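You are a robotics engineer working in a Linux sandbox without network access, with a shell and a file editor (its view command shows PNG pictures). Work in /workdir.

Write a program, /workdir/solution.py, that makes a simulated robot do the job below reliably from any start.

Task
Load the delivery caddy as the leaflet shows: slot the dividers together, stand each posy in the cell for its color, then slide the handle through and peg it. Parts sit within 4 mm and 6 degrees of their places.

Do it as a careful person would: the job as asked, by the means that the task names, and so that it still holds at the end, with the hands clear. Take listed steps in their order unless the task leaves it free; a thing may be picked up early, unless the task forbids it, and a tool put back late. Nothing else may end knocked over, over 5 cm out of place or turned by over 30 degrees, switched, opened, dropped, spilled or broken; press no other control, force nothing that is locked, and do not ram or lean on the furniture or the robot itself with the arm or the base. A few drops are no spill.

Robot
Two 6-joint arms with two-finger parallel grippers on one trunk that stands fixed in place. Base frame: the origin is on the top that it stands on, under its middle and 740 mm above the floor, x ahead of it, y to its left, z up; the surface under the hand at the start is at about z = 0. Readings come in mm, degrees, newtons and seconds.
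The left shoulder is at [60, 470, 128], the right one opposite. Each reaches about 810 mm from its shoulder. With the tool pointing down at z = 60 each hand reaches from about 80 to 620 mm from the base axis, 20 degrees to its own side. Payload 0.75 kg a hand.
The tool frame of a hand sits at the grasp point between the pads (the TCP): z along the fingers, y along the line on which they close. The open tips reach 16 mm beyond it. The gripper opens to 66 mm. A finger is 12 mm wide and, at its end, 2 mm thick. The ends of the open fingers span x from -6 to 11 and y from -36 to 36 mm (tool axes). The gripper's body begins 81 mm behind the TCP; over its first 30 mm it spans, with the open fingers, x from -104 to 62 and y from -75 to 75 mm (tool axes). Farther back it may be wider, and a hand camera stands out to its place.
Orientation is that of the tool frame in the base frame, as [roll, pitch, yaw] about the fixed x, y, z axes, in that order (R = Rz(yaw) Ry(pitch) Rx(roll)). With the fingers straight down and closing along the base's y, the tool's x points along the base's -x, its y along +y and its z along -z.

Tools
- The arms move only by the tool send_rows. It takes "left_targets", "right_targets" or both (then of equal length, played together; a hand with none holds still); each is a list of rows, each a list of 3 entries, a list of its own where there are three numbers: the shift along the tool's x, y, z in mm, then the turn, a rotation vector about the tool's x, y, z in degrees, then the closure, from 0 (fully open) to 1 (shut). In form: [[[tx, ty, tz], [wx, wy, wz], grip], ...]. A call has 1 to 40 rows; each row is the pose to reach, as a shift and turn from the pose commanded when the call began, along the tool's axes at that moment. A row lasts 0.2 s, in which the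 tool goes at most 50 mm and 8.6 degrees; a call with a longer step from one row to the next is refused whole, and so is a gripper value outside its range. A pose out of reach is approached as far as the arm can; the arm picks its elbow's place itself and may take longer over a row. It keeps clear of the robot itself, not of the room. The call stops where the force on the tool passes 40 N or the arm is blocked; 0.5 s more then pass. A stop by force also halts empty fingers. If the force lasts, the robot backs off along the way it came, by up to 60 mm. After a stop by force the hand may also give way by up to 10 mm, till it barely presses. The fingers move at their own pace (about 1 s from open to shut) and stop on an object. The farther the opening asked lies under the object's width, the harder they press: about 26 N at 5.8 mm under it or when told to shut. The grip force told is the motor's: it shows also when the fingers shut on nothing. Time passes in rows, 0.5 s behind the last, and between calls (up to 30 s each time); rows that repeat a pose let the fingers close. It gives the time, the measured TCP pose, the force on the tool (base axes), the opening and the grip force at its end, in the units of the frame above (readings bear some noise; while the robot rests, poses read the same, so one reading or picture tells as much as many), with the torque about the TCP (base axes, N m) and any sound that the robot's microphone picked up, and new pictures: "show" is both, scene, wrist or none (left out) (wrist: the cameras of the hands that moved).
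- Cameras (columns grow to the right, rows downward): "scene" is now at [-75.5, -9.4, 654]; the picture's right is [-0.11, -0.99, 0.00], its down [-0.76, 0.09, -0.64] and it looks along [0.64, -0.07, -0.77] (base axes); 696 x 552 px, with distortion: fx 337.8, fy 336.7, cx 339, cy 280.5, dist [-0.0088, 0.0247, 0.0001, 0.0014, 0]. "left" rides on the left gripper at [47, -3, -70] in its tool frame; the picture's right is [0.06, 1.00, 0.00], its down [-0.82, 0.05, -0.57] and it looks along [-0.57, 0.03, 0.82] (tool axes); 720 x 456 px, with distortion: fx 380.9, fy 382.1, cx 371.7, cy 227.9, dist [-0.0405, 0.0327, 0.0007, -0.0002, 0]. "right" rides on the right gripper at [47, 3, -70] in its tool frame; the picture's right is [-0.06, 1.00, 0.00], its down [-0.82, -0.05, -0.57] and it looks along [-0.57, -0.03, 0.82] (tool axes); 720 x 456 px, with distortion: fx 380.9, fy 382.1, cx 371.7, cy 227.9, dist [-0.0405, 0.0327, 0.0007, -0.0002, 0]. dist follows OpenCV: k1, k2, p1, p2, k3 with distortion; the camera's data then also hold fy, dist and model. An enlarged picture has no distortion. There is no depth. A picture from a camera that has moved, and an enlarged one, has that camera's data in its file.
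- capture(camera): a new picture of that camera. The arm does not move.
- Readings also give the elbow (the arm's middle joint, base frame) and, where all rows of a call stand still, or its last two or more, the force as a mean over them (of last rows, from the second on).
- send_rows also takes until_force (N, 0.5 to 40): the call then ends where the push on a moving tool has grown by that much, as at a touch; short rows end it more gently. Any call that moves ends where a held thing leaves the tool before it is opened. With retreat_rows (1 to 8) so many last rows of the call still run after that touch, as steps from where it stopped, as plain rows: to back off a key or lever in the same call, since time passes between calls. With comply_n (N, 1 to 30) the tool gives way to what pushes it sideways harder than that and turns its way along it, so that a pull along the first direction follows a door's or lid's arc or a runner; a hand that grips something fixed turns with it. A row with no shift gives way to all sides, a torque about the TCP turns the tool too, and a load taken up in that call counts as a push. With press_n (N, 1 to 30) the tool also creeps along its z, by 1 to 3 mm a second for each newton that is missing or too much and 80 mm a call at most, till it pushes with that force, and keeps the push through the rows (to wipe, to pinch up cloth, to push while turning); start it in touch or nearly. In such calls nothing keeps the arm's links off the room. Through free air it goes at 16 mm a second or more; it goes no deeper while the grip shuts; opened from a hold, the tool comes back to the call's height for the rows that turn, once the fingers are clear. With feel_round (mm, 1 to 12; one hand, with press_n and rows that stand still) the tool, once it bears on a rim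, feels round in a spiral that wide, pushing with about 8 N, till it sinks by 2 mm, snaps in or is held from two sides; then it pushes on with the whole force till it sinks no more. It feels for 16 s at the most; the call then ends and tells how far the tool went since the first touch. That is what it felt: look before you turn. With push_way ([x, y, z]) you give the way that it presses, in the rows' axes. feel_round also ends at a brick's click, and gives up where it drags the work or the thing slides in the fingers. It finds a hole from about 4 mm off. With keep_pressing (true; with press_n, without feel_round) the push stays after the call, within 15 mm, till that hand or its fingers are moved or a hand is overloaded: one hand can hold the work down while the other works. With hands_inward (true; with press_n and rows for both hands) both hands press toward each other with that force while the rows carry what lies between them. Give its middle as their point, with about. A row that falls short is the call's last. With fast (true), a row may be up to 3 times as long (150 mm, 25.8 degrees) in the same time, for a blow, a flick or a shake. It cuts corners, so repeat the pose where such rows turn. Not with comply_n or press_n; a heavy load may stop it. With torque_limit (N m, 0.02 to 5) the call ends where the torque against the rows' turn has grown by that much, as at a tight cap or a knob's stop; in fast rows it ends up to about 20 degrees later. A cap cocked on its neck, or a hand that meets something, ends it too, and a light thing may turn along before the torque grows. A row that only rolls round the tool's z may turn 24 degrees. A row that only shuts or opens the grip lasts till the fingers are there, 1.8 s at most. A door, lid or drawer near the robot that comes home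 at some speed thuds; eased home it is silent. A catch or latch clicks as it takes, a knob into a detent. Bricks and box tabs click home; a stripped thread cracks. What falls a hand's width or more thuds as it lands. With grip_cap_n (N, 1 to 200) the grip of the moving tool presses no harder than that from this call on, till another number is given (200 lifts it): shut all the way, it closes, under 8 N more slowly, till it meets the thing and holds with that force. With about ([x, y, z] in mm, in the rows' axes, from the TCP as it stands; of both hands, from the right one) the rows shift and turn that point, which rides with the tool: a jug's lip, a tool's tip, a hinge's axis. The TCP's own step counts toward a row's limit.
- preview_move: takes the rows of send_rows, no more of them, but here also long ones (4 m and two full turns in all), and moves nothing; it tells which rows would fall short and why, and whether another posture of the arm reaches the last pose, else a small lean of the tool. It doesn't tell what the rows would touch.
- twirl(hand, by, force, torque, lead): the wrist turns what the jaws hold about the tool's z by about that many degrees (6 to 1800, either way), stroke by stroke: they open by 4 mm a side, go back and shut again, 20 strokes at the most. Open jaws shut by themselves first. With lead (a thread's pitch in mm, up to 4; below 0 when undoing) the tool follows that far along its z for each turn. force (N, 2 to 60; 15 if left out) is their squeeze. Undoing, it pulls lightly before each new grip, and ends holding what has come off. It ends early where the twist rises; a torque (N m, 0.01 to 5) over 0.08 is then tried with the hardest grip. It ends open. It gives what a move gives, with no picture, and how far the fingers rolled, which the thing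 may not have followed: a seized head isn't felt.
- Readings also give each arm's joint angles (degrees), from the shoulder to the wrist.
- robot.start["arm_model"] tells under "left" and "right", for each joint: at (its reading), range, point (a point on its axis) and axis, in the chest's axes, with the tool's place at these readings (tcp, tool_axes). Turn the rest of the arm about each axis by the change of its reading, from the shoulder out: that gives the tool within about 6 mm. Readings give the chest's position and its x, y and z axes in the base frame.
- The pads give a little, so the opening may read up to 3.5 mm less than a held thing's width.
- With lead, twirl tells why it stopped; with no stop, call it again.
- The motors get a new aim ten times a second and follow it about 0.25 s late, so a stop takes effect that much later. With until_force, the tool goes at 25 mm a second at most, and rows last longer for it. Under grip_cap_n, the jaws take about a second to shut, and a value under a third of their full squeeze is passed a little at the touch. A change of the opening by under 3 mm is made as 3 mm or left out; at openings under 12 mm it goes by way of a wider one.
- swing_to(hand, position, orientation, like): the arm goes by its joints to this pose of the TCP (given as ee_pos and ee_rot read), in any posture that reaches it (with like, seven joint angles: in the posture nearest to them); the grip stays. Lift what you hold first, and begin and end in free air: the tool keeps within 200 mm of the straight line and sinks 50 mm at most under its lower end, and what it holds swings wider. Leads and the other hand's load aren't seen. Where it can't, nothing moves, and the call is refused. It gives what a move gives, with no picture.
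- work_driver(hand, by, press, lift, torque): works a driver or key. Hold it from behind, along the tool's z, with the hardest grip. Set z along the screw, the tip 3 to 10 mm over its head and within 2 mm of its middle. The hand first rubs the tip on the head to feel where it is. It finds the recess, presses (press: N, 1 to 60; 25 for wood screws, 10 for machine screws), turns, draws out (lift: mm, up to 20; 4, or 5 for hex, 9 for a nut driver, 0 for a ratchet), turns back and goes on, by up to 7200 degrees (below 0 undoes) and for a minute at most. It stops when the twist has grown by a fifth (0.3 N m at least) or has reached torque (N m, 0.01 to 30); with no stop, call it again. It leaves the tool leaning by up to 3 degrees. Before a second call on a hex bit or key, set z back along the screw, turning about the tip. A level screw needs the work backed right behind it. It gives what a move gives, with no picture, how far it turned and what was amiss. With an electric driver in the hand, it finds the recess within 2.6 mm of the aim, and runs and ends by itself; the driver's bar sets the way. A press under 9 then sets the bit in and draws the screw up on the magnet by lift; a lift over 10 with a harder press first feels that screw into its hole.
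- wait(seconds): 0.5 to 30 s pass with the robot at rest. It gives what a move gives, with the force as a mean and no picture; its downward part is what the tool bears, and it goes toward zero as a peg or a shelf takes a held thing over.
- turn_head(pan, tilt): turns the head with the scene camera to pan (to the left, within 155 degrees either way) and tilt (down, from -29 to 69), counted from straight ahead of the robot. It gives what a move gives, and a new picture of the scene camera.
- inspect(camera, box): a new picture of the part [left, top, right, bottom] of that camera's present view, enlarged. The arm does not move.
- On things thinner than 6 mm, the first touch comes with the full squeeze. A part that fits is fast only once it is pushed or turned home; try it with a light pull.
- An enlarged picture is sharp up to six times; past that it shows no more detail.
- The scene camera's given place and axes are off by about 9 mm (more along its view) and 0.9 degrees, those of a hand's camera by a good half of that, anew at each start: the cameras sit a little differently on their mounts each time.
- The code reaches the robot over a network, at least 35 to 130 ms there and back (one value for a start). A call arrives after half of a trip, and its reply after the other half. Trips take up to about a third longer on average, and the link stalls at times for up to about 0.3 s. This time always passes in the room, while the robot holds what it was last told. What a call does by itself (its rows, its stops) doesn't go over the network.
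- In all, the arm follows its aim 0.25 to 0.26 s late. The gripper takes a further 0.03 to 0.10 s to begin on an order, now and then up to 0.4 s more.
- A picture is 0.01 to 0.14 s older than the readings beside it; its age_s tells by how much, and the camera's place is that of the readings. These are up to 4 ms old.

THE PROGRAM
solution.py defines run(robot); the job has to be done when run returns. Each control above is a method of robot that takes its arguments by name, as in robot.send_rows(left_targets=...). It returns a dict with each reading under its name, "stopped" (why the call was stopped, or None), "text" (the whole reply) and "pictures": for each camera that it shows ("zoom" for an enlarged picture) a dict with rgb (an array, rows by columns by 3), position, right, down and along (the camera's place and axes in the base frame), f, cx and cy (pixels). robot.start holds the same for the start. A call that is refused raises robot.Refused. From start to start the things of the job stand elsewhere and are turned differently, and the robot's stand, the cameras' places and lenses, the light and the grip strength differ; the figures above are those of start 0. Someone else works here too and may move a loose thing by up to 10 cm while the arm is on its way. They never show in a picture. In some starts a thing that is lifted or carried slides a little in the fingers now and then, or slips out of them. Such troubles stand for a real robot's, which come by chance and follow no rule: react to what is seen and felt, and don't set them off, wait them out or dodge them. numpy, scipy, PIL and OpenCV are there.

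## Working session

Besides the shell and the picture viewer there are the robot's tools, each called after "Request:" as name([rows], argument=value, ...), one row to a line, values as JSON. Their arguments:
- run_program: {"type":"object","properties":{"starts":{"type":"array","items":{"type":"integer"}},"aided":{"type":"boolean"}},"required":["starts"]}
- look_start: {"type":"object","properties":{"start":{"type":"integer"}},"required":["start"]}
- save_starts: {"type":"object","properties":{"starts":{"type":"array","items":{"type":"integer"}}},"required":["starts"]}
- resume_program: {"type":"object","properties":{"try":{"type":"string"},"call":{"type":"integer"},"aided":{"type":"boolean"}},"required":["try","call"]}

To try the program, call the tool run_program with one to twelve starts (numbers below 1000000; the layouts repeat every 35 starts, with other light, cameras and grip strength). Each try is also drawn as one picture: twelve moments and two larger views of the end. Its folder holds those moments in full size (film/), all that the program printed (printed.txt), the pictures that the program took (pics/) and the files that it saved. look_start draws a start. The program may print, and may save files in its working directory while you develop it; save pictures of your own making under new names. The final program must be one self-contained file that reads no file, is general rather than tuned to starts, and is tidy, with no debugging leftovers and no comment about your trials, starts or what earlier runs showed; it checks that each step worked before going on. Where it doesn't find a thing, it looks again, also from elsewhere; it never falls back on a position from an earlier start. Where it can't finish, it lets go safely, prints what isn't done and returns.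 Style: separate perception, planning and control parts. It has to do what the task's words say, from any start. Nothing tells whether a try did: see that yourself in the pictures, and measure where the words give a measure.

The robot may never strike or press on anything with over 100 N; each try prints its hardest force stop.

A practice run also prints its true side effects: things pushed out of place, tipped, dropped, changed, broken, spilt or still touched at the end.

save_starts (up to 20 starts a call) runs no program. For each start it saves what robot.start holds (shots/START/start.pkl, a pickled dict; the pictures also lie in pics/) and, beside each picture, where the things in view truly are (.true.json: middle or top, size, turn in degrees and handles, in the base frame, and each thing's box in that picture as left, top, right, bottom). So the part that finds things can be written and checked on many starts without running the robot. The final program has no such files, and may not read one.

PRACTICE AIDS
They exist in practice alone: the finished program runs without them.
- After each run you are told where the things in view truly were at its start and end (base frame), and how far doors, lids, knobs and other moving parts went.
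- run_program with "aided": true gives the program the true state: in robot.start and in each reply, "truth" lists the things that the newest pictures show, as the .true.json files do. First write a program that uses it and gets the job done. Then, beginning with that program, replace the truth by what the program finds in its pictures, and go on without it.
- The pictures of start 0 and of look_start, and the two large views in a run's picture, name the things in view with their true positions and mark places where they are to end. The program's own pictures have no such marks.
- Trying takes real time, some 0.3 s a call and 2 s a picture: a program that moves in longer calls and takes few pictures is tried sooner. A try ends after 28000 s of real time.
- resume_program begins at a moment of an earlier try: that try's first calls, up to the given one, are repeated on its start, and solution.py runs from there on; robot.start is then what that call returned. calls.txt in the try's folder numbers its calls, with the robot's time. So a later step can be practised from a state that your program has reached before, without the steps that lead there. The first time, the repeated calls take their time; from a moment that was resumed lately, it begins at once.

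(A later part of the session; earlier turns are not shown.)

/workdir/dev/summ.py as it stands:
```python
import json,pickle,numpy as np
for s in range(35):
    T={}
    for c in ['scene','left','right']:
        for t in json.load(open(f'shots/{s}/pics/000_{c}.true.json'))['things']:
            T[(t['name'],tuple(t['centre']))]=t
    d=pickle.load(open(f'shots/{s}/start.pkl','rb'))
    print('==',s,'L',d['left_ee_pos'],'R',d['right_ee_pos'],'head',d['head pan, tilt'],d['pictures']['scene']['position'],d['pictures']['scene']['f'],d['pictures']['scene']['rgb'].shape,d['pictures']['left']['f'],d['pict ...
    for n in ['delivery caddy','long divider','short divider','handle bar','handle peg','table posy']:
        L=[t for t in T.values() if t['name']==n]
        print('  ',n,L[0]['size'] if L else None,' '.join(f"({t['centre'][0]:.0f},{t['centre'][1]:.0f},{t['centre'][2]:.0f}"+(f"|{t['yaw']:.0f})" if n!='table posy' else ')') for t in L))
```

View /workdir/dev/m.png

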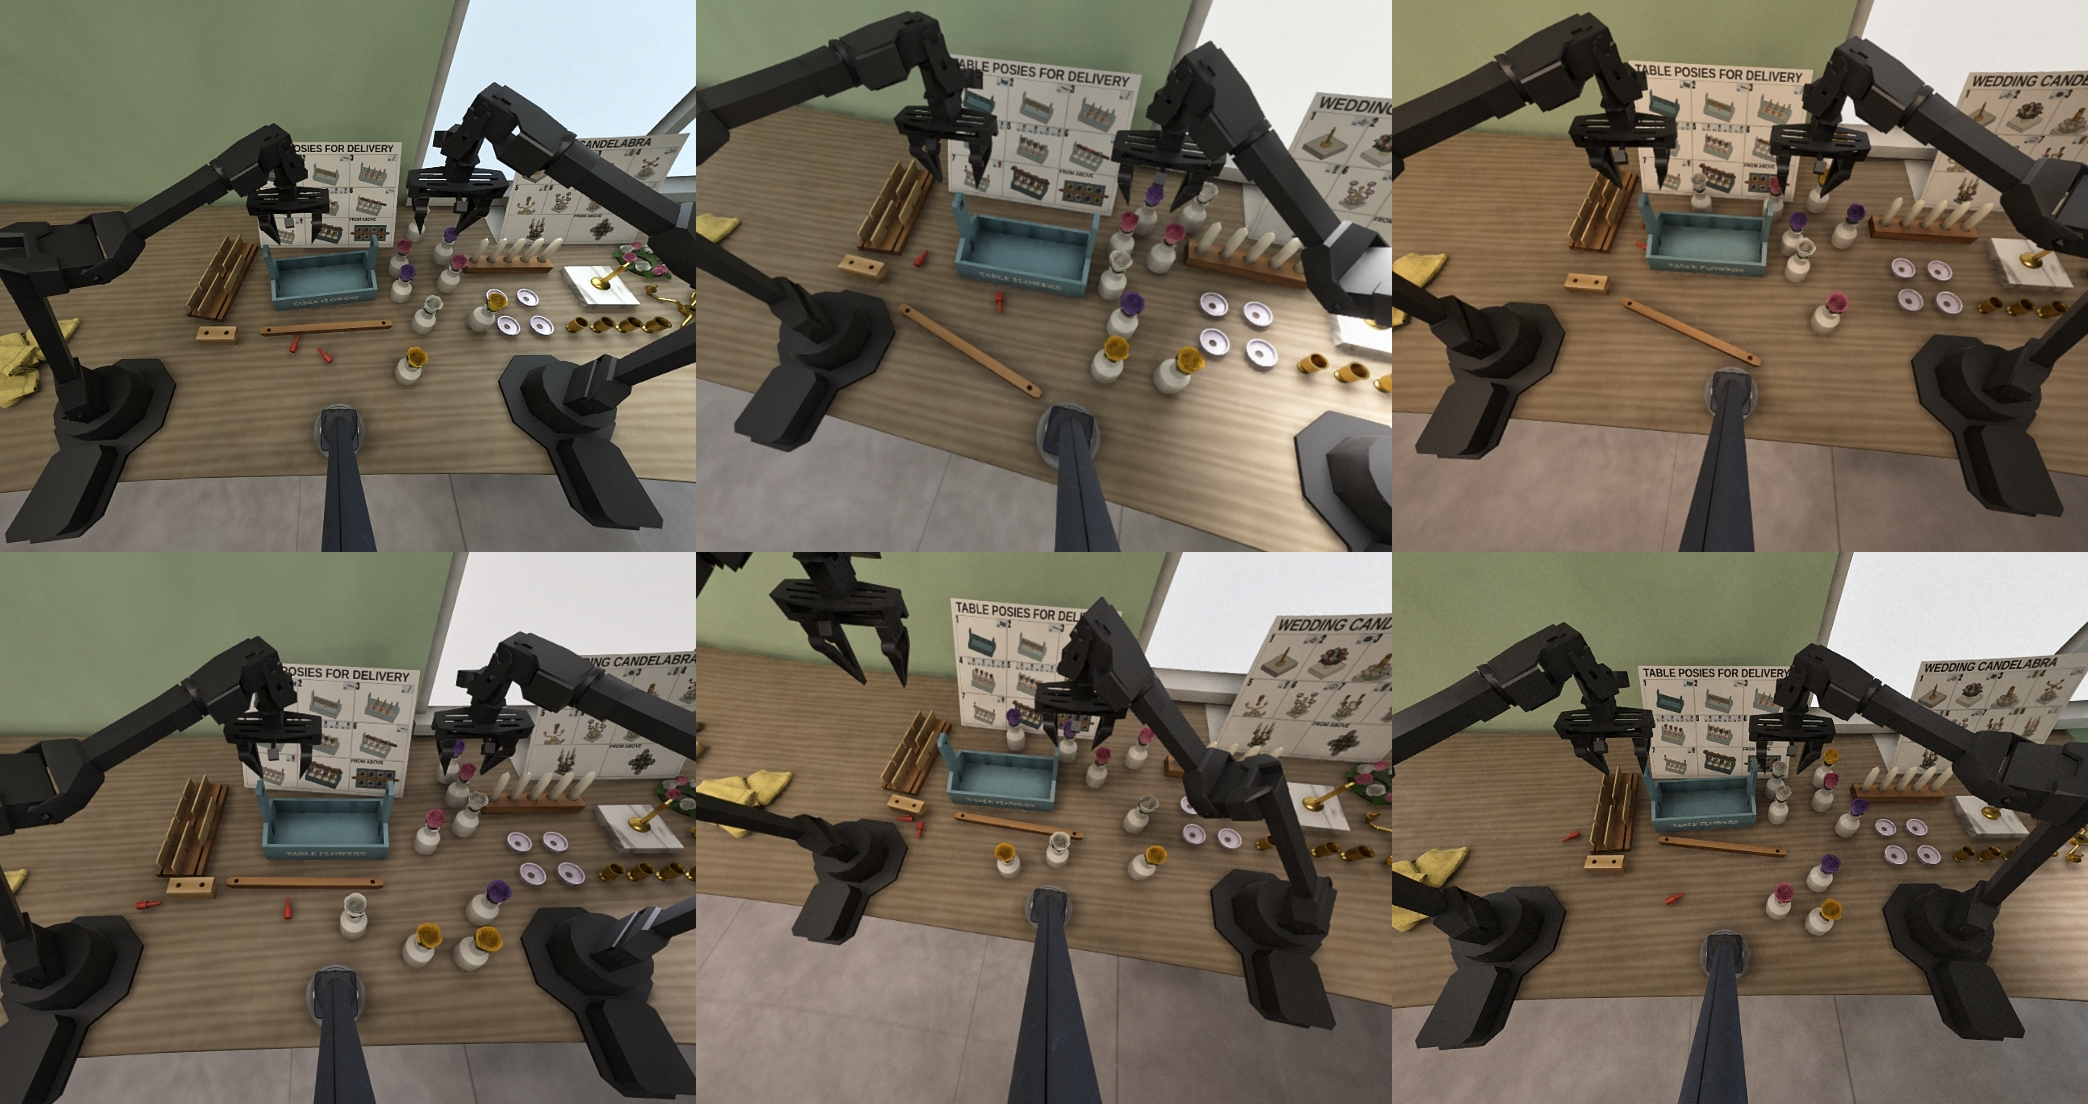

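```bash
cd /workdir; python3 dev/summ.py | tail -n +127 | grep -v "short div" | cut -c1-170 | sed 's/\[[0-9., ]*\] (\([0-9-]\)/(\1/'
cat > solution.py <<'E'
import numpy as np, cv2, pickle
from scipy.spatial.transform import Rotation as Rot
def run(robot):
    r=robot.swing_to(hand='left',position=[200,470,300],orientation=[180,0,180])
    print(r['text'])
    r=robot.swing_to(hand='right',position=[200,-470,300],orientation=[180,0,180])
    print(r['text'])
    r=robot.capture(camera='scene')
    print(r['text']); print(r.keys())
    for b in [[200,125,395,275],[200,150,270,205],[260,150,330,205],[320,150,390,205],[200,185,270,240],[260,185,330,240],[320,185,390,240],[200,215,270,270],[260,215,330,270],[320,215,390,270],[195,250,375,385],[110,240,230,400],[370,290,450,420]]:
        r=robot.inspect(camera='scene',box=b)
        p=r['pictures']['zoom']
        print({a:(b if a!='rgb' else b.shape) for a,b in p.items()})
    print(r['text'])
    print(r.get('truth'))
E
```

```text
== 18 L [344.3, 238.0, 238.1] R [335.5, -111.6, 236.1] head [-2.2, 50.7] [-75.6  -3.2 653.3] 307.6 (552, 696, 3) 380.9 (456, 720, 3)
   delivery caddy (338,60,87|-89)
   long divider (400,381,28|0)
   handle bar (231,77,9|-90)
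   handle peg (290,268,8|128) (406,443,8|-51)
   table posy (268,-223,62) (635,-230,62) (107,-247,62) (160,145,62) (303,-306,62) (419,-225,62) (525,-182,62) (457,5,62)
== 19 L [325.6, 139.8, 238.0] R [331.3, -126.1, 237.4] head [3.2, 59.8] [-86.8   4.1 640.7] 336.7 (552, 696, 3) 380.9 (456, 720, 3)
   delivery caddy (354,84,87|-86)
   long divider (395,382,28|-6)
   handle bar (225,-38,9|-81)
   handle peg (141,42,8|-116) (125,267,8|-150)
   table posy (292,-288,62) (347,-184,62) (558,-324,62) (111,-109,62) (56,-214,62) (374,-288,62) (461,-181,62) (170,-279,62)
== 20 L [337.9, 107.6, 237.5] R [310.8, -169.7, 238.9] head [-2.3, 60.9] [-88.3  -2.8 639.4] 368.0 (552, 696, 3) 380.9 (456, 720, 3)
   delivery caddy (384,67,87|-95)
   long divider (400,364,28|-12)
   handle bar (189,-49,9|84)
   handle peg (177,179,8|169) (115,185,8|80)
   table posy (103,-124,62) (449,-315,62) (299,-348,62) (100,7,62) (299,-272,62) (415,-231,62) (33,-215,62) (305,-176,62)
== 21 L [343.9, 87.6, 258.6] R [318.3, -156.4, 261.2] head [-5.0, 55.2] [-81.1  -6.9 646.9] 348.0 (552, 696, 3) 380.9 (456, 720, 3)
   delivery caddy (322,14,87|-91)
   long divider (400,331,28|0)
   handle bar (219,36,9|-89)
   handle peg (401,399,8|-15) (168,20,8|1)
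   table posy (421,-189,62) (329,-233,62) (574,-241,62) (84,-118,62) (452,56,62) (294,-334,62) (224,-200,62) (616,-338,62)
== 22 L [328.9, 132.3, 275.0] R [333.2, -119.6, 236.9] head [-1.9, 57.2] [-83.4  -2.4 644.1] 317.8 (552, 696, 3) 380.9 (456, 720, 3)
   delivery caddy (327,20,87|-92)
   long divider (408,364,28|11)
   handle bar (214,24,9|-87)
   handle peg (255,217,8|2) (457,200,8|124)
   table posy (531,-347,62) (300,-231,62) (569,-242,62) (213,-189,62) (143,-95,62) (470,33,62) (394,-192,62) (354,-339,62)
== 23 L [323.4, 145.7, 266.8] R [326.5, -136.7, 237.2] head [10.6, 62.1] [-91.   12.9 637.8] 273.4 (552, 696, 3) 380.9 (456, 720, 3)
   delivery caddy (333,80,87|-96)
   long divider (384,420,28|2)
   handle bar (201,76,9|-89)
   handle peg (137,51,8|123) (145,100,8|-40)
   table posy (129,-39,62) (316,-186,62) (399,-232,62) (478,-77,62) (224,-197,62) (509,-220,62) (399,-147,62) (75,-218,62)
== 24 L [324.7, 142.3, 238.1] R [271.4, -103.1, 279.9] head [-5.6, 58.3] [-85.1  -7.3 642.7] 327.2 (552, 696, 3) 380.9 (456, 720, 3)
   delivery caddy (334,1,87|-110)
   long divider (370,303,28|-7)
   handle bar (175,1,9|-88)
   handle peg (88,128,8|-126) (275,351,8|146)
   table posy (536,-314,62) (31,-259,62) (269,-291,62) (158,-249,62) (256,-386,62) (413,-335,62) (391,-234,62) (107,-26,62)
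== 25 L [330.2, 129.7, 236.5] R [334.3, -117.5, 236.4] head [1.2, 49.3] [-74.1   1.7 655.3] 266.1 (552, 696, 3) 380.9 (456, 720, 3)
   delivery caddy (336,51,87|-85)
   long divider (431,373,28|-14)
   handle bar (220,30,9|-90)
   handle peg (176,44,8|87) (86,228,8|3)
   table posy (96,-272,62) (312,-151,62) (619,-297,62) (213,-287,62) (120,-171,62) (454,-288,62) (466,-197,62) (334,-325,62)
== 26 L [316.3, 160.1, 237.4] R [320.7, -150.2, 236.2] head [-4.4, 60.3] [-87.5  -5.5 640.1] 350.1 (552, 696, 3) 380.9 (456, 720, 3)
   delivery caddy (345,30,87|-90)
   long divider (388,340,28|0)
   handle bar (146,29,9|-116)
   handle peg (299,398,8|24) (437,399,8|-58)
   table posy (451,-296,62) (473,14,62) (262,-225,62) (101,-211,62) (348,-308,62) (433,-213,62) (470,-84,62) (199,-350,62)
== 27 L [334.4, 117.6, 236.1] R [300.7, -187.7, 284.2] head [-2.7, 59.3] [-86.2  -3.4 641.3] 314.0 (552, 696, 3) 380.9 (456, 720, 3)
   delivery caddy (345,30,87|-90)
   long divider (422,355,28|0)
   handle bar (235,51,9|-87)
   handle peg (296,203,8|-117) (150,63,8|35)
   table posy (395,-199,62) (290,-272,62) (527,-421,62) (127,-76,62) (291,-186,62) (178,-187,62) (468,-108,62) (191,-295,62)
== 28 L [351.3, 51.1, 237.8] R [278.2, -219.6, 311.1] head [-1.4, 58.3] [-84.7  -1.8 642.7] 298.4 (552, 696, 3) 380.9 (456, 720, 3)
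   delivery caddy (336,-19,87|-89)
   long divider (400,281,28|0)
   handle bar (223,-70,9|95)
   handle peg (170,150,8|47) (456,341,8|45)
   table posy (406,-217,62) (425,-367,62) (570,-350,62) (138,-138,62) (334,-369,62) (485,-260,62) (463,-35,62) (133,-291,62)
== 29 L [305.7, 178.6, 238.6] R [342.2, -92.2, 237.1] head [-1.7, 55.9] [-81.7  -2.2 645.9] 365.9 (552, 696, 3) 380.9 (456, 720, 3)
   delivery caddy (367,70,87|86)
   long divider (400,331,28|0)
   handle bar (204,64,9|-86)
   handle peg (116,42,8|-167) (332,401,8|132)
   table posy (155,-174,62) (289,-203,62) (601,-300,62) (203,-318,62) (116,-56,62) (380,-125,62) (469,-307,62) (397,-241,62)
== 30 L [313.6, 165.7, 237.6] R [337.2, -109.7, 236.4] head [-3.7, 54.1] [-79.6  -5.1 648.4] 352.6 (552, 696, 3) 380.9 (456, 720, 3)
   delivery caddy (376,69,87|-71)
   long divider (400,331,28|0)
   handle bar (228,34,9|-87)
   handle peg (186,194,8|119) (479,393,8|-46)
   table posy (143,-330,62) (160,-101,62) (246,-356,62) (210,-191,62) (424,-201,62) (551,-270,62) (409,-285,62) (310,-164,62)
== 31 L [334.0, 119.5, 236.5] R [324.0, -143.6, 236.9] head [-2.6, 50.3] [-75.2  -3.8 653.9] 344.3 (552, 696, 3) 380.9 (456, 720, 3)
   delivery caddy (351,44,87|-90)
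   long divider (412,343,28|2)
   handle bar (234,-67,9|-89)
   handle peg (366,404,8|-96) (481,202,8|152)
   table posy (583,-265,62) (166,-163,62) (366,-259,62) (137,184,62) (433,-178,62) (489,-328,62) (165,101,62) (241,-340,62)
== 32 L [288.0, 36.8, 278.3] R [396.6, -469.6, 273.5] head [-9.2, 52.3] [-78.4 -13.1 651. ] 275.4 (552, 696, 3) 380.9 (456, 720, 3)
   delivery caddy (333,-54,87|-94)
   long divider (467,298,28|-3)
   handle bar (220,163,9|1)
   handle peg (244,323,8|-160) (184,51,8|-166)
   table posy (447,-364,62) (112,-88,62) (598,-385,62) (76,-222,62) (176,-379,62) (439,-282,62) (465,-178,62) (323,-273,62)
== 33 L [341.4, 242.4, 239.1] R [350.3, -51.4, 236.7] head [2.7, 51.1] [-76.1   3.9 652.7] 274.9 (552, 696, 3) 380.9 (456, 720, 3)
   delivery caddy (352,148,87|105)
   long divider (400,431,28|0)
   handle bar (202,154,9|-91)
   handle peg (285,478,8|-142) (234,485,8|15)
   table posy (101,-56,62) (196,-103,62) (550,-200,62) (97,148,62) (335,-164,62) (429,-166,62) (385,-73,62) (119,-260,62)
== 34 L [320.0, 152.8, 237.1] R [311.9, -169.2, 237.0] head [9.1, 59.0] [-86.5  11.8 641.7] 269.3 (552, 696, 3) 380.9 (456, 720, 3)
   delivery caddy (343,62,87|-87)
   long divider (391,344,28|-5)
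   handle bar (176,42,9|-91)
   handle peg (218,415,8|100) (140,269,8|149)
   table posy (446,-284,62) (432,-198,62) (586,-313,62) (113,26,62) (118,-233,62) (475,-103,62) (211,-232,62) (306,-256,62)
```

Request:
run_program(starts=[0], aided=true)

```text
start 0: the program ran to its end; ended at 5 s after 16 calls; force stops 0; side effects: none; picture: runs/003_start0/film.png
truly, at the start (base frame, mm): delivery caddy middle [317.0, 45.0, 87.0], turned -90.0 degrees; long divider middle [400.0, 331.0, 28.0], turned 0.0 degrees; short divider middle [325.0, 295.0, 28.0], turned 0.0 degrees; short divider middle [475.0, 295.0, 28.0], turned 0.0 degrees; short divider middle [400.0, 259.0, 28.0], turned 0.0 degrees; table posy middle [411.0, -278.0, 62.0], turned -80.0 degrees; table posy middle [241.0, -205.0, 62.0], turned 4.0 degrees; table posy middle [553.0, -358.0, 62.0], turned -85.0 degrees; table posy middle [103.0, -316.0, 62.0], turned -115.0 degrees; table posy middle [132.0, -151.0, 62.0], turned 69.0 degrees; table posy middle [310.0, -325.0, 62.0], turned 14.0 degrees; table posy middle [358.0, -179.0, 62.0], turned -118.0 degrees; table posy middle [223.0, -335.0, 62.0], turned -60.0 degrees; handle bar middle [200.0, 26.0, 9.0], turned -88.0 degrees; handle peg middle [263.0, 382.0, 8.0], turned 175.0 degrees; handle peg middle [457.0, 159.0, 8.0], turned 30.0 degrees
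truly, at the end (base frame, mm): delivery caddy middle [317.0, 45.0, 87.0], turned -90.0 degrees; long divider middle [400.0, 331.0, 28.0], turned 0.0 degrees; short divider middle [325.0, 295.0, 28.0], turned 0.0 degrees; short divider middle [475.0, 295.0, 28.0], turned 0.0 degrees; short divider middle [400.0, 259.0, 28.0], turned 0.0 degrees; table posy middle [411.0, -278.0, 62.0], turned -80.0 degrees; table posy middle [241.0, -205.0, 62.0], turned 4.0 degrees; table posy middle [553.0, -358.0, 62.0], turned -85.0 degrees; table posy middle [103.0, -316.0, 62.0], turned -115.0 degrees; table posy middle [132.0, -151.0, 62.0], turned 69.0 degrees; table posy middle [310.0, -325.0, 62.0], turned 14.0 degrees; table posy middle [358.0, -179.0, 62.0], turned -118.0 degrees; table posy middle [223.0, -335.0, 62.0], turned -60.0 degrees; handle bar middle [200.0, 26.0, 9.0], turned -88.0 degrees; handle peg middle [263.0, 382.0, 8.0], turned 175.0 degrees; handle peg middle [457.0, 159.0, 8.0], turned 30.0 degrees
tion': array([-75.5,  -9.5, 654. ]), 'right': array([-0.1108, -0.9938,  0.    ]), 'down': array([-0.7635,  0.0852, -0.6401]), 'along': array([ 0.6362, -0.071 , -0.7683]), 'f': 1422.0, 'cx': 49.5, 'cy': -40.2, 'age_s': 0.045, 'rgb': (549, 696, 3)}
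4.21 times; it has an f, cx and cy of its own
[{'name': 'delivery caddy', 'centre': [317.0, 45.0, 87.0], 'size': [272.0, 140.0, 174.0], 'yaw': -90.0, 'tilt': 0, 'foot_top_z': [0.0, 174.0]}, {'name': 'long divider', 'centre': [400.0, 331.0, 28.0], 'size': [251.0, 4.0, 44.0], 'yaw': 0.0, 'tilt': 0, 'foot_top_z': [6.0, 50.0]}, {'name': 'short divider', 'centre': [325.0, 295.0, 28.0], 'size': [123.0, 4.0, 44.0], 'yaw': 0.0, 'tilt': 0, 'foot_top_z': [6.0, 50.0]}, {'name': 'short divider', 'centre': [475.0, 295.0, 28.0], 'size': [123.0, 4.0, 44.0], 'yaw': 0.0, 'tilt': 0, 'foot_top_z': [6.0, 50.0]}, {'name': 'short divider', 'centre': [400.0, 259.0, 28.0], 'size': [123.0, 4.0, 44.0], 'yaw': 0.0, 'tilt': 0, 'foot_top_z': [6.0, 50.0]}, {'name': 'table posy', 'centre': [411.0, -278.0, 62.0], 'size': [52.0, 52.0, 124.0], 'yaw': -80.0, 'tilt': 0, 'foot_top_z': [0.0, 124.0]}, {'name': 'table posy', 'centre': [241.0, -205.0, 62.0], 'size': [52.0, 52.0, 124.0], 'yaw': 4.0, 'tilt': 0, 'foot_top_z': [0.0, 124.0]}, {'name': 'table posy', 'centre': [553.0, -358.0, 62.0], 'size': [52.0, 52.0, 124.0], 'yaw': -85.0, 'tilt': 0, 'foot_top_z': [0.0, 124.0]}, {'name': 'table posy', 'centre': [103.0, -316.0, 62.0], 'size': [52.0, 52.0, 124.0], 'yaw': -115.0, 'tilt': 0, 'foot_top_z': [0.0, 124.0]}, {'name': 'table posy', 'centre': [132.0, -151.0, 62.0], 'size': [52.0, 52.0, 124.0], 'yaw': 69.0, 'tilt': 0, 'foot_top_z': [0.0, 124.0]}, {'name': 'table posy', 'centre': [310.0, -325.0, 62.0], 'size': [52.0, 52.0, 124.0], 'yaw': 14.0, 'tilt': 0, 'foot_top_z': [0.0, 124.0]}, {'name': 'table posy', 'centre': [358.0, -179.0, 62.0], 'size': [52.0, 52.0, 124.0], 'yaw': -118.0, 'tilt': 0, 'foot_top_z': [0.0, 124.0]}, {'name': 'table posy', 'centre': [223.0, -335.0, 62.0], 'size': [52.0, 52.0, 124.0], 'yaw': -60.0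, 'tilt': 0, 'foot_top_z': [0.0, 124.0]}, {'name': 'handle bar', 'centre': [200.0, 26.0, 9.0], 'size': [336.0, 18.0, 18.0], 'yaw': -88.0, 'tilt': 0, 'foot_top_z': [0.0, 18.0]}, {'name': 'handle peg', 'centre': [263.0, 382.0, 8.0], 'size': [16.0, 16.0, 46.0], 'yaw': 175.0, 'tilt': 90, 'foot_top_z': [0.0, 16.0]}, {'name': 'handle peg', 'centre': [457.0, 159.0, 8.0], 'size': [16.0, 16.0, 46.0], 'yaw': 30.0, 'tilt': 90, 'foot_top_z': [0.0, 16.0]}]
```

```bash
cd /workdir; ls runs/003_start0 runs/003_start0/*/; head -c 3000 runs/003_start0/printed.txt; cat runs/003_start0/calls.txt
```

```text
runs/003_start0:
calls.txt
film
film.png
pics
printed.txt
solution.py

runs/003_start0/film/:
00_0s.png
01_0s.png
02_0s.png
03_4s.png
04_4s.png
05_4s.png
06_4s.png
07_4s.png
08_4s.png
09_5s.png
10_5s.png
11_5s.png

runs/003_start0/pics/:
000_left.json
000_left.png
000_right.json
000_right.png
000_scene.json
000_scene.png
003_scene.json
003_scene.png
004_zoom.json
004_zoom.png
005_zoom.json
005_zoom.png
006_zoom.json
006_zoom.png
007_zoom.json
007_zoom.png
008_zoom.json
008_zoom.png
009_zoom.json
009_zoom.png
010_zoom.json
010_zoom.png
011_zoom.json
011_zoom.png
012_zoom.json
012_zoom.png
013_zoom.json
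013_zoom.png
014_zoom.json
014_zoom.png
015_zoom.json
015_zoom.png
016_zoom.json
016_zoom.png
time_s: 1.9
left_ee_pos: [203.6, 468.6, 298.8]
left_ee_rot: [180.0, -0.4, 179.9]
left_wrist_force: [3.1, 0.1, 2.5]
left_moment: [0.01, -0.16, 0.0]
left_opening: 66.0
left_grasp_force: 0.1
left_joint angles: [0.6, -38.1, 0.0, 109.1, 0.0, 109.5, 0.5]
left_elbow: [-77.9, 471.0, 400.9]
right_ee_pos: [309.4, -172.5, 237.6]
right_ee_rot: [-179.5, -0.3, 180.0]
right_wrist_force: [0.6, 0.1, 1.0]
right_moment: [-0.01, -0.05, -0.01]
right_opening: 66.0
right_grasp_force: 0.1
right_joint angles: [50.1, 6.1, 0.0, 80.6, -0.1, 93.9, 50.0]
right_elbow: [118.0, -399.9, 420.0]
chest position: [-0.1, 0.1, 128.1]
chest axes: [[1.0, 0.0001, 0.0], [-0.0001, 1.0, 0.0], [0.0, 0.0, 1.0]]
head pan, tilt: [-6.4, 50.2]
time_s: 3.6
left_ee_pos: [203.1, 468.7, 298.3]
left_ee_rot: [180.0, -0.5, -180.0]
left_wrist_force: [3.4, 0.7, 2.5]
left_moment: [-0.04, -0.16, 0.03]
left_opening: 66.0
left_grasp_force: 0.0
left_joint angles: [0.5, -38.2, 0.0, 109.2, 0.0, 109.5, 0.4]
left_elbow: [-78.9, 471.1, 401.0]
right_ee_pos: [204.1, -469.5, 299.3]
right_ee_rot: [179.8, -0.4, -179.8]
right_wrist_force: [3.2, 1.3, 3.0]
right_moment: [0.03, -0.13, -0.03]
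right_opening: 66.0
right_grasp_force: 0.0
right_joint angles: [0.0, -38.0, 0.0, 109.0, 0.2, 109.5, -0.1]
right_elbow: [-77.8, -470.0, 400.8]
chest position: [-0.1, 0.1, 128.1]
chest axes: [[1.0, -0.0001, 0.0], [0.0001, 1.0, 0.0], [0.0, 0.0, 1.0]]
head pan, tilt: [-6.4, 50.2]
taken
dict_keys(['stopped', 'text', 'taken', 'truth', 'pictures'])
{'position': array([-75.5,  -9.5, 654. ]), 'right': array([-0.1109, -0.9938,  0.    ]), 'down': array([-0.7635,  0.0852, -0.6401]), 'along': array([ 0.6362, -0.071 , -0.7683]), 'f': 1204.0, 'cx': 496.5, 'cy': 562.8, 'age_s': 0.027, 'rgb': (549, 696, 3)}
{'position': array([-75.5,  -9.5, 654. ]), 'right': array([-0.1109, -0.9938,  0.    ]), 'down': array([-0.7635,  0.0852, -0.6401]), 'along': array([ 0.6362, -0.071 , -0.7683]), 'f': 3349.3, 'cx': 1381.4, 'cy': 1300.3, 'age_s': 0.017, 'rgb': (549, 696, 3)}
{'position': array([-75.5,  -9.5, 654. ]), 'right': array([-0.1109, -0.9938,  0.    ]), 'down': array([-0.7635,  0.0852, -0.6401]), 'along': array([ 0.6362, -0.071 , -0.7683]), 'f': 3349.3, 'cx': 785.6, 'cy': 1299.9, 'age_s': 0.03, 'rgb': (549, 696, 3)}
{'position': array([-75.5,  -9.5, 654. ]), 'right': array([-0.1109, -0.9938,  0.    ]), 'down': array([-0.7635,  0.0852, -0.6401]), 'along': array([ 0.6362, -0.071 , -0.7683]), 'f': 3355.7, 'cx': 189.5, 'cy': 1301.5, 'age_s': 0.044, 'rgb': (549, 696, 3)}
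{'position': array([-75.5,  -9.5, 654. ]), 'right': array([-0.1109, -0.9938,  0.    ]), 'down': array([-0.7635,  0.0852, -0.6401]), 'along': array([ 0.6362, -0.071 , -0.7683]), 'f': 3345.3, 'cx': 1379.8, 'cy': 951.1, 'age_s': 0.023, 'rgb': (549, 696, 3)}
{'position': array([-75.5,  -9.5, 654. ]), 'right': array([-0.1109, -0.9938,  0.    ]), 'down': array([-0.7635,  0.0852, -0.6401]), 'along': array([ 0.6362, -0.071 , -0.7683]), 'f': 3349.3, 'cx': 784.8, 'cy': 951.5, 'age_s': 0.047, 'rgb': (549, 696, 31 1.9 s swing_to
2 3.6 s swing_to
3 3.7 s capture
4 3.8 s inspect
5 3.9 s inspect
6 4.0 s inspect
7 4.1 s inspect
8 4.1 s inspect
9 4.2 s inspect
10 4.3 s inspect
11 4.4 s inspect
12 4.5 s inspect
13 4.6 s inspect
14 4.7 s inspect
15 4.8 s inspect
16 4.8 s inspect
```

View /workdir/runs/003_start0/film.png

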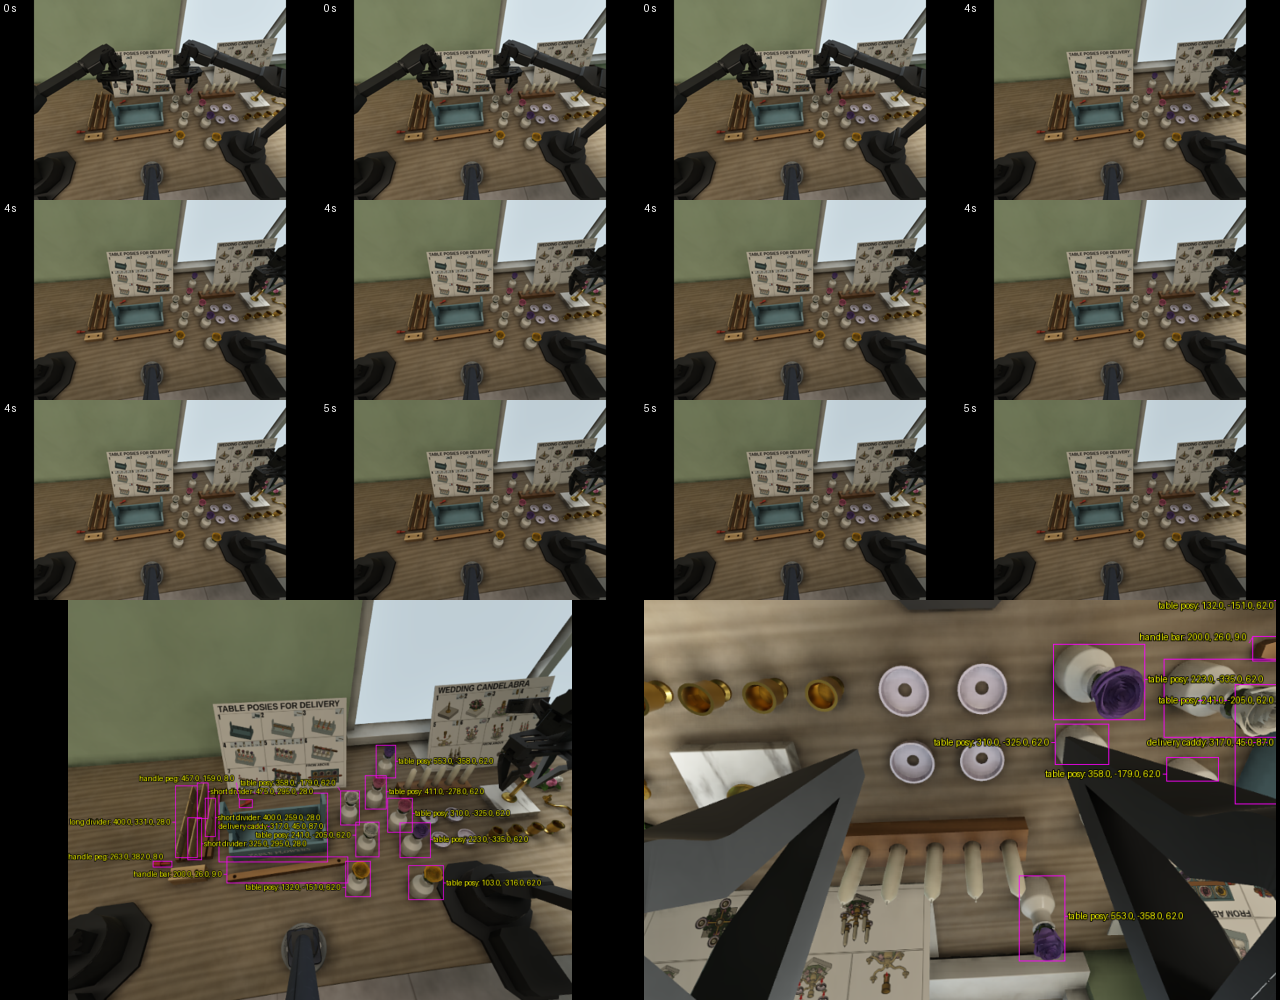

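```bash
cd /workdir; cat > dev/mont.py <<'E'
import sys,cv2,numpy as np
# usage: mont.py cols width files...
cols=int(sys.argv[1]); w=int(sys.argv[2]); fs=sys.argv[3:]
ims=[cv2.imread(f) for f in fs]
h=max(int(i.shape[0]*w/i.shape[1]) for i in ims)
out=[]
for f,i in zip(fs,ims):
    j=cv2.resize(i,(w,int(i.shape[0]*w/i.shape[1])),interpolation=cv2.INTER_AREA if w<i.shape[1] else cv2.INTER_CUBIC)
    k=np.zeros((h,w,3),np.uint8);k[:j.shape[0]]=j
    cv2.putText(k,f.split('/')[-1][:-4],(3,14),0,0.5,(0,255,255),1)
    out.append(k)
while len(out)%cols: out.append(np.zeros_like(out[0]))
cv2.imwrite('/workdir/dev/m.png',np.vstack([np.hstack(out[i:i+cols]) for i in range(0,len(out),cols)]))
E
python3 dev/mont.py 3 560 runs/003_start0/pics/0{05,06,07,08,09,10,11,12,13}_zoom.png; cp dev/m.png dev/m1.png;  python3 dev/mont.py 2 696 runs/003_start0/pics/0{04,14,15,16}_zoom.png
```

```text
(no output)
```

View /workdir/dev/m1.png

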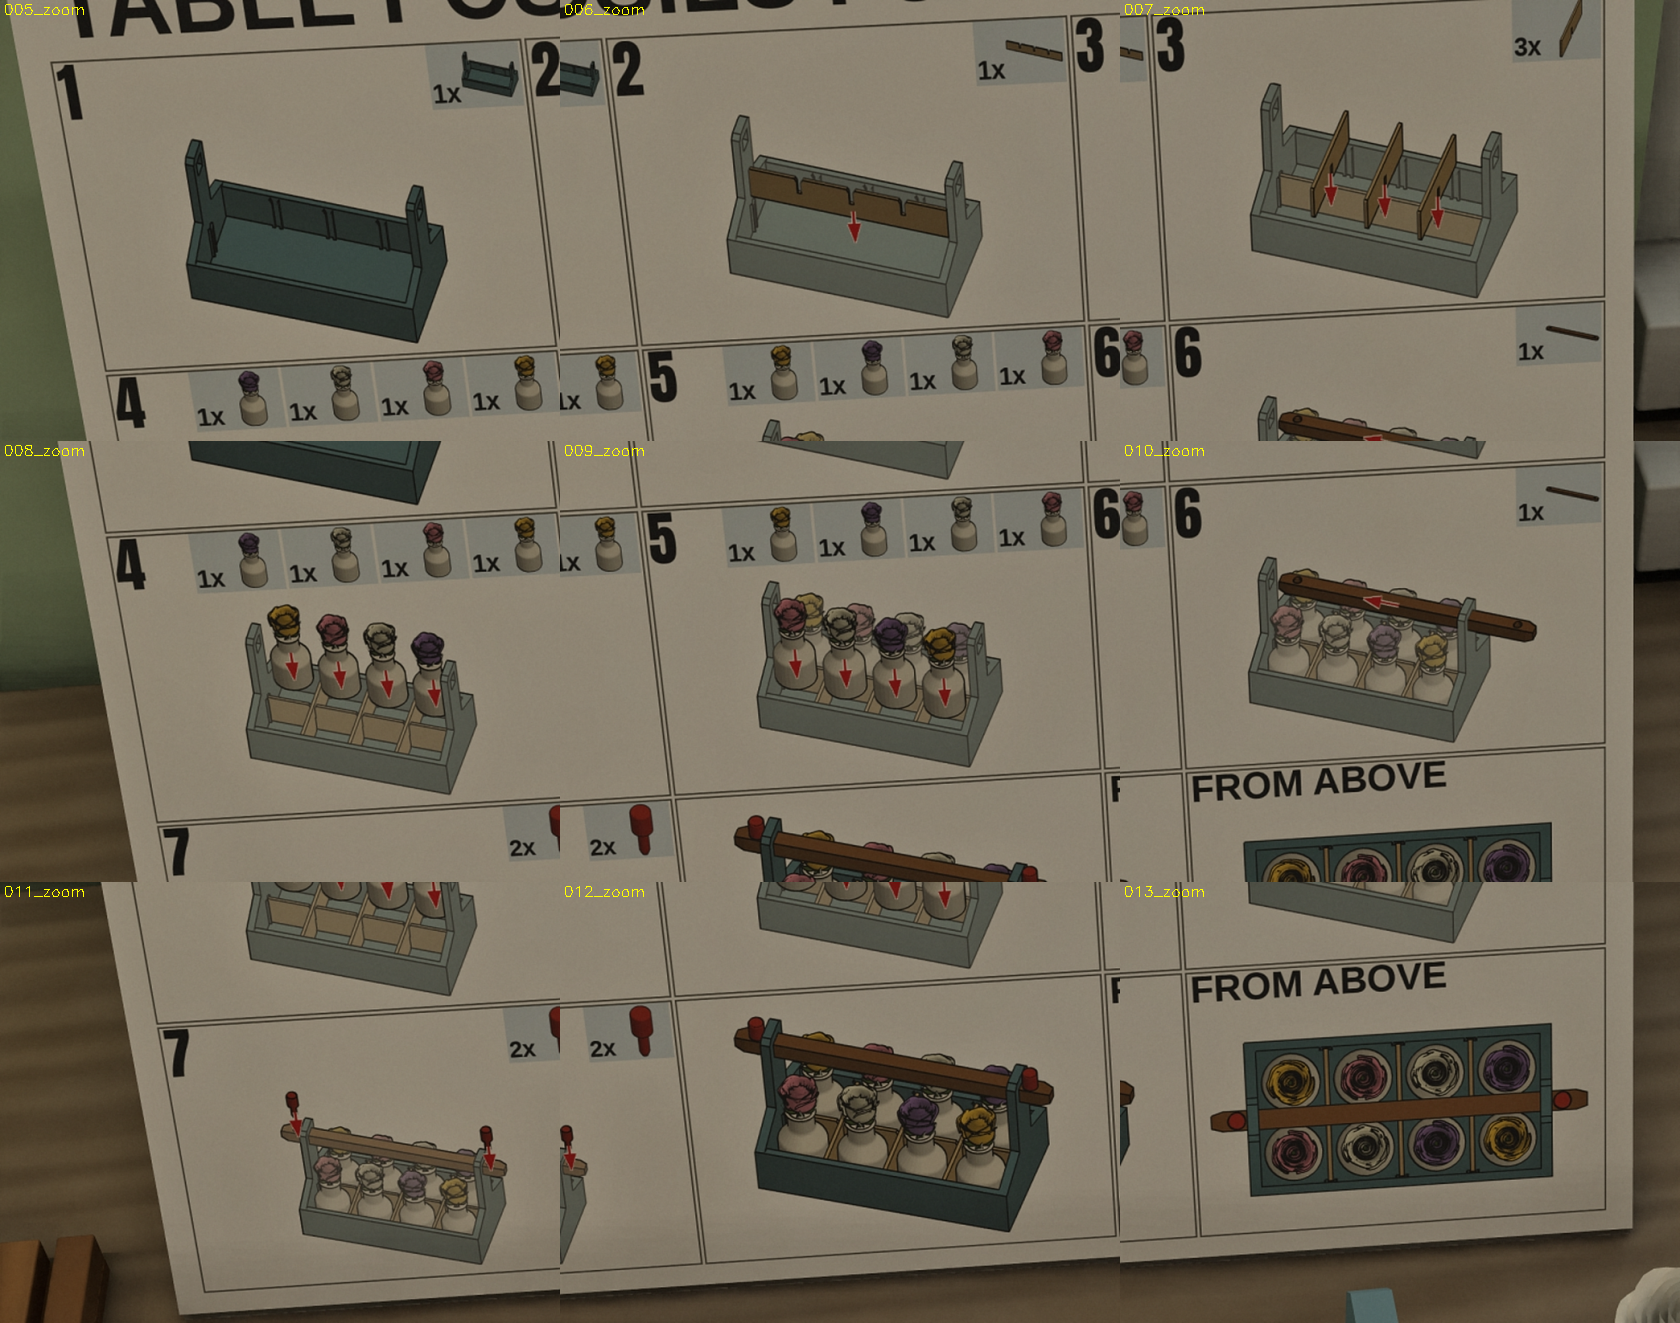

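View /workdir/dev/m.png

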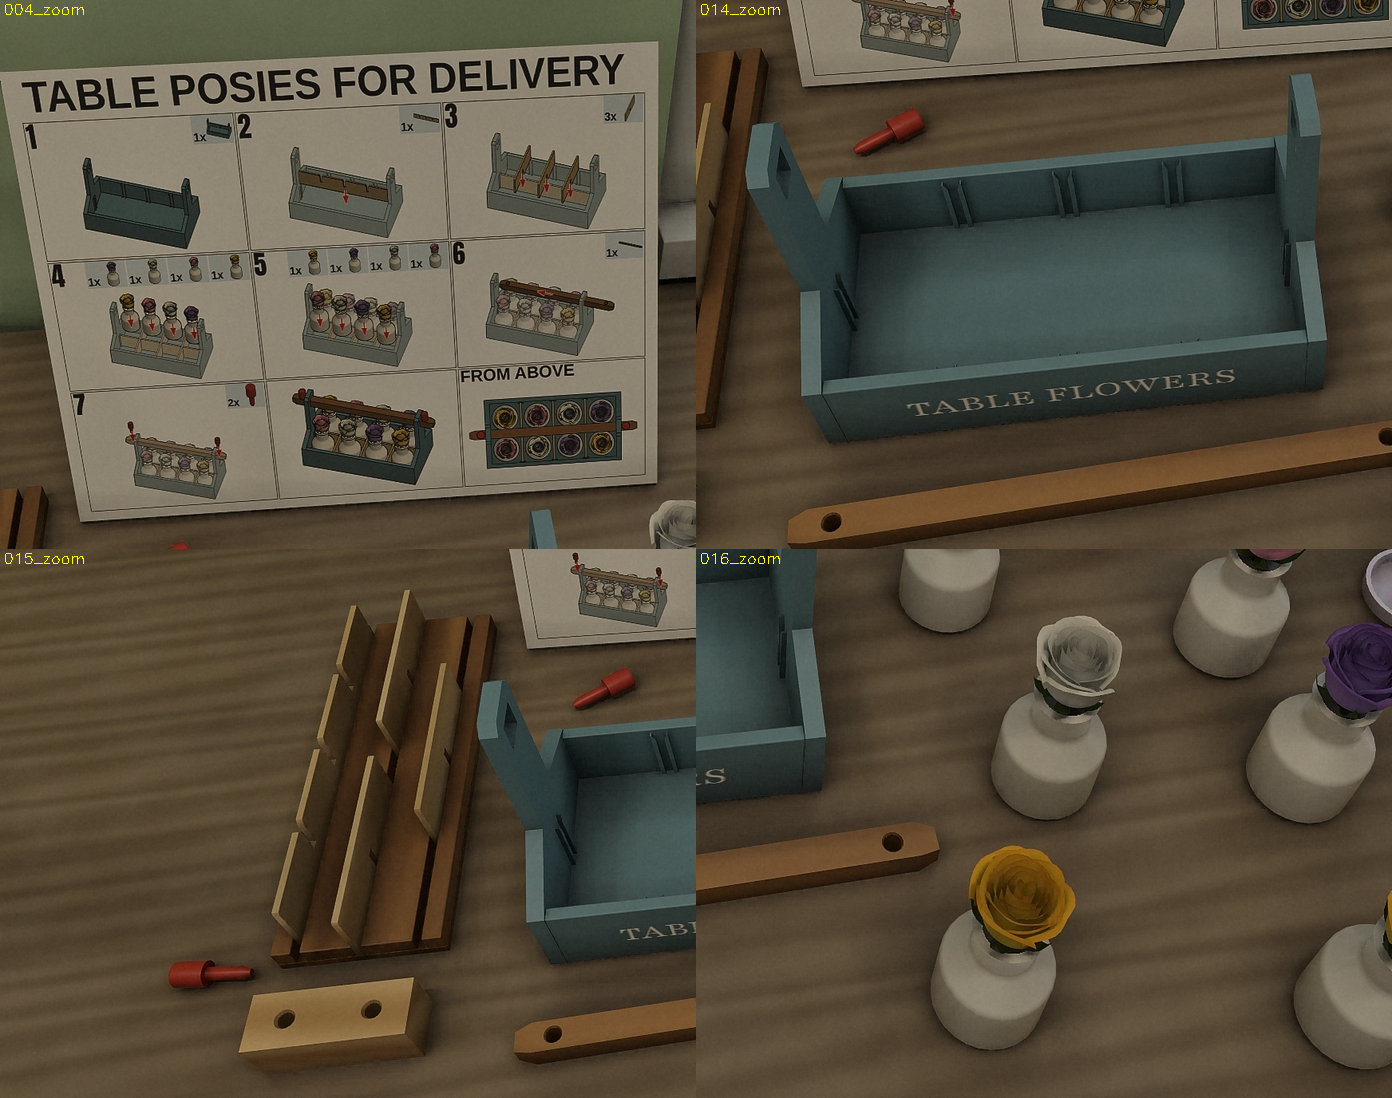

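```bash
cd /workdir; cat > dev/xlib.py <<'E'
import numpy as np, cv2, pickle, os, time
from scipy.spatial.transform import Rotation as Rot
def Rm(rpy): return Rot.from_euler('xyz',rpy,degrees=True).as_matrix()
def rpy(R): return Rot.from_matrix(R).as_euler('xyz',degrees=True)
def Rv(v): return Rot.from_rotvec(v,degrees=True).as_matrix()
def vR(R): return Rot.from_matrix(R).as_rotvec(degrees=True)
def down(yaw=0,pitch=0,roll=0):
    # yaw: heading the camera looks toward; pitch>0: fingers lean toward the heading
    return Rv([0,0,yaw])@Rv([0,-pitch,0])@Rv([roll,0,0])@np.diag([-1.,1,-1])
class X:
    def __init__(s,robot):
        s.r=robot; s.last=dict(robot.start); s.grip={'left':0.,'right':0.}; s.log=[('start',robot.start)]
    def upd(s,r,tag=''):
        if 'left_ee_pos' in r: s.last=r
        s.log.append((tag,r)); return r
    def pose(s,h): return np.array(s.last[h+'_ee_pos']),Rm(s.last[h+'_ee_rot'])
    def rows(s,h,rows,tag='',**k):
        return s.upd(s.r.send_rows(**{h+'_targets':rows},**k),tag)
    def move(s,h,p=None,R=None,v=40,w=8,hold=0,grip=None,tag='',**k):
        p0,R0=s.pose(h)
        if grip is not None: s.grip[h]=grip
        t=R0.T@(np.array(p)-p0) if p is not None else np.zeros(3); r=vR(R0.T@R) if R is not None else np.zeros(3)
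        n=int(max(1,np.ceil(np.linalg.norm(t)/v),np.ceil(np.linalg.norm(r)/w)))
        rows=[[(t*i/n).tolist(),(r*i/n).tolist(),s.grip[h]] for i in list(range(1,n+1))+[n]*hold]
        return s.rows(h,rows,tag,**k)
    def shift(s,h,d,**k): return s.move(h,s.pose(h)[0]+d,**k)
    def setgrip(s,h,g,**k):
        s.grip[h]=g; return s.rows(h,[[[0,0,0],[0,0,0],g]],**k)
    def swing(s,h,p,R): return s.upd(s.r.swing_to(hand=h,position=list(map(float,p)),orientation=rpy(R).tolist()))
    def cap(s,c,tag=''):
        r=dict(s.last); r.update(s.r.capture(camera=c)); s.log.append((tag,r)); return r
    def zoom(s,c,box,tag=''):
        r=dict(s.last); r.update(s.r.inspect(camera=c,box=[float(b) for b in box])); r['zoom_of']=c; s.log.append((tag,r)); return r
    def zoom_at(s,pic,P,half,tag=''):
        d=np.array(P)-pic['position']; z=d@pic['along']; u=pic['cx']+pic['f']*(d@pic['right'])/z; v=pic['cy']+pic['f']*(d@pic['down'])/z
        a=pic['f']*half/z
        return s.zoom('scene',[max(0,u-a),max(0,v-a*.79),min(695,u+a),min(551,v+a*.79)],tag)
    def say(s,h,t=''):
        l=s.last; print(t,l['time_s'],l[h+'_ee_pos'],l[h+'_ee_rot'],'F',l[h+'_wrist_force'],'M',l[h+'_moment'],'o',l[h+'_opening'],l[h+'_grasp_force'],l['stopped'] or '')
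    def save(s,n='log.pkl'): pickle.dump(s.log,open(n,'wb'))
E
cat > dev/mk.sh <<'E'
#!/bin/bash
cat /workdir/dev/xlib.py - > /workdir/solution.py
E
chmod +x dev/mk.sh; dev/mk.sh <<'E'
def run(robot):
    print(os.getcwd(), os.path.exists('/workdir/dev/xlib.py'))
    x=X(robot); t0=time.time()
    C=np.array([t for t in robot.start['truth'] if t['name']=='delivery caddy'][0]['centre']); C[2]=0
    sc=robot.start['pictures']['scene']
    x.swing('left',[200,470,300],down()); x.swing('right',[200,-470,300],down())
    x.cap('scene','scene'); x.zoom_at(sc,C+[0,0,70],190,'caddy')
    for h,sg in (('left',1),('right',-1)):
        for (dx,dy,z,yaw,pit) in [(-60,0,300,0,0),(0,0,300,0,0),(40,0,260,0,0),(0,60,260,0,10),(-20,-60,240,0,0),(0,60,280,-45,0),(0,0,280,-90,0),(0,0,280,45,0),(0,30,280,90,0),(-60,0,230,0,20),(-80,80,250,-45,25),(0,0,300,0,0)]:
            x.move(h,C+[dx,dy*sg,z],down(yaw*sg,pit),hold=1); x.say(h); x.cap(h,'cal')
        if h=='left':
            for yaw in (0,-90,-180):
                x.move(h,[220,150,300],down(yaw),hold=1); x.say(h); print(x.last['left_joint angles']); x.zoom_at(sc,[220,150,380],170,'grip')
            x.move(h,[220,150,300],down(-90),hold=1)
            x.move(h,[300,100,260],down(0),hold=1); x.say(h)
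            for ax in range(3):
                for d in [1,1,1,1,1,1,-1,-1,-1,-1,-1,-1]:
                    x.shift(h,np.eye(3)[ax]*d); x.say(h,f'{ax} {d}')
        x.swing(h,[200,470*sg,300],down())
    print(time.time()-t0)
    x.save()
E
```

```text
(no output)
```

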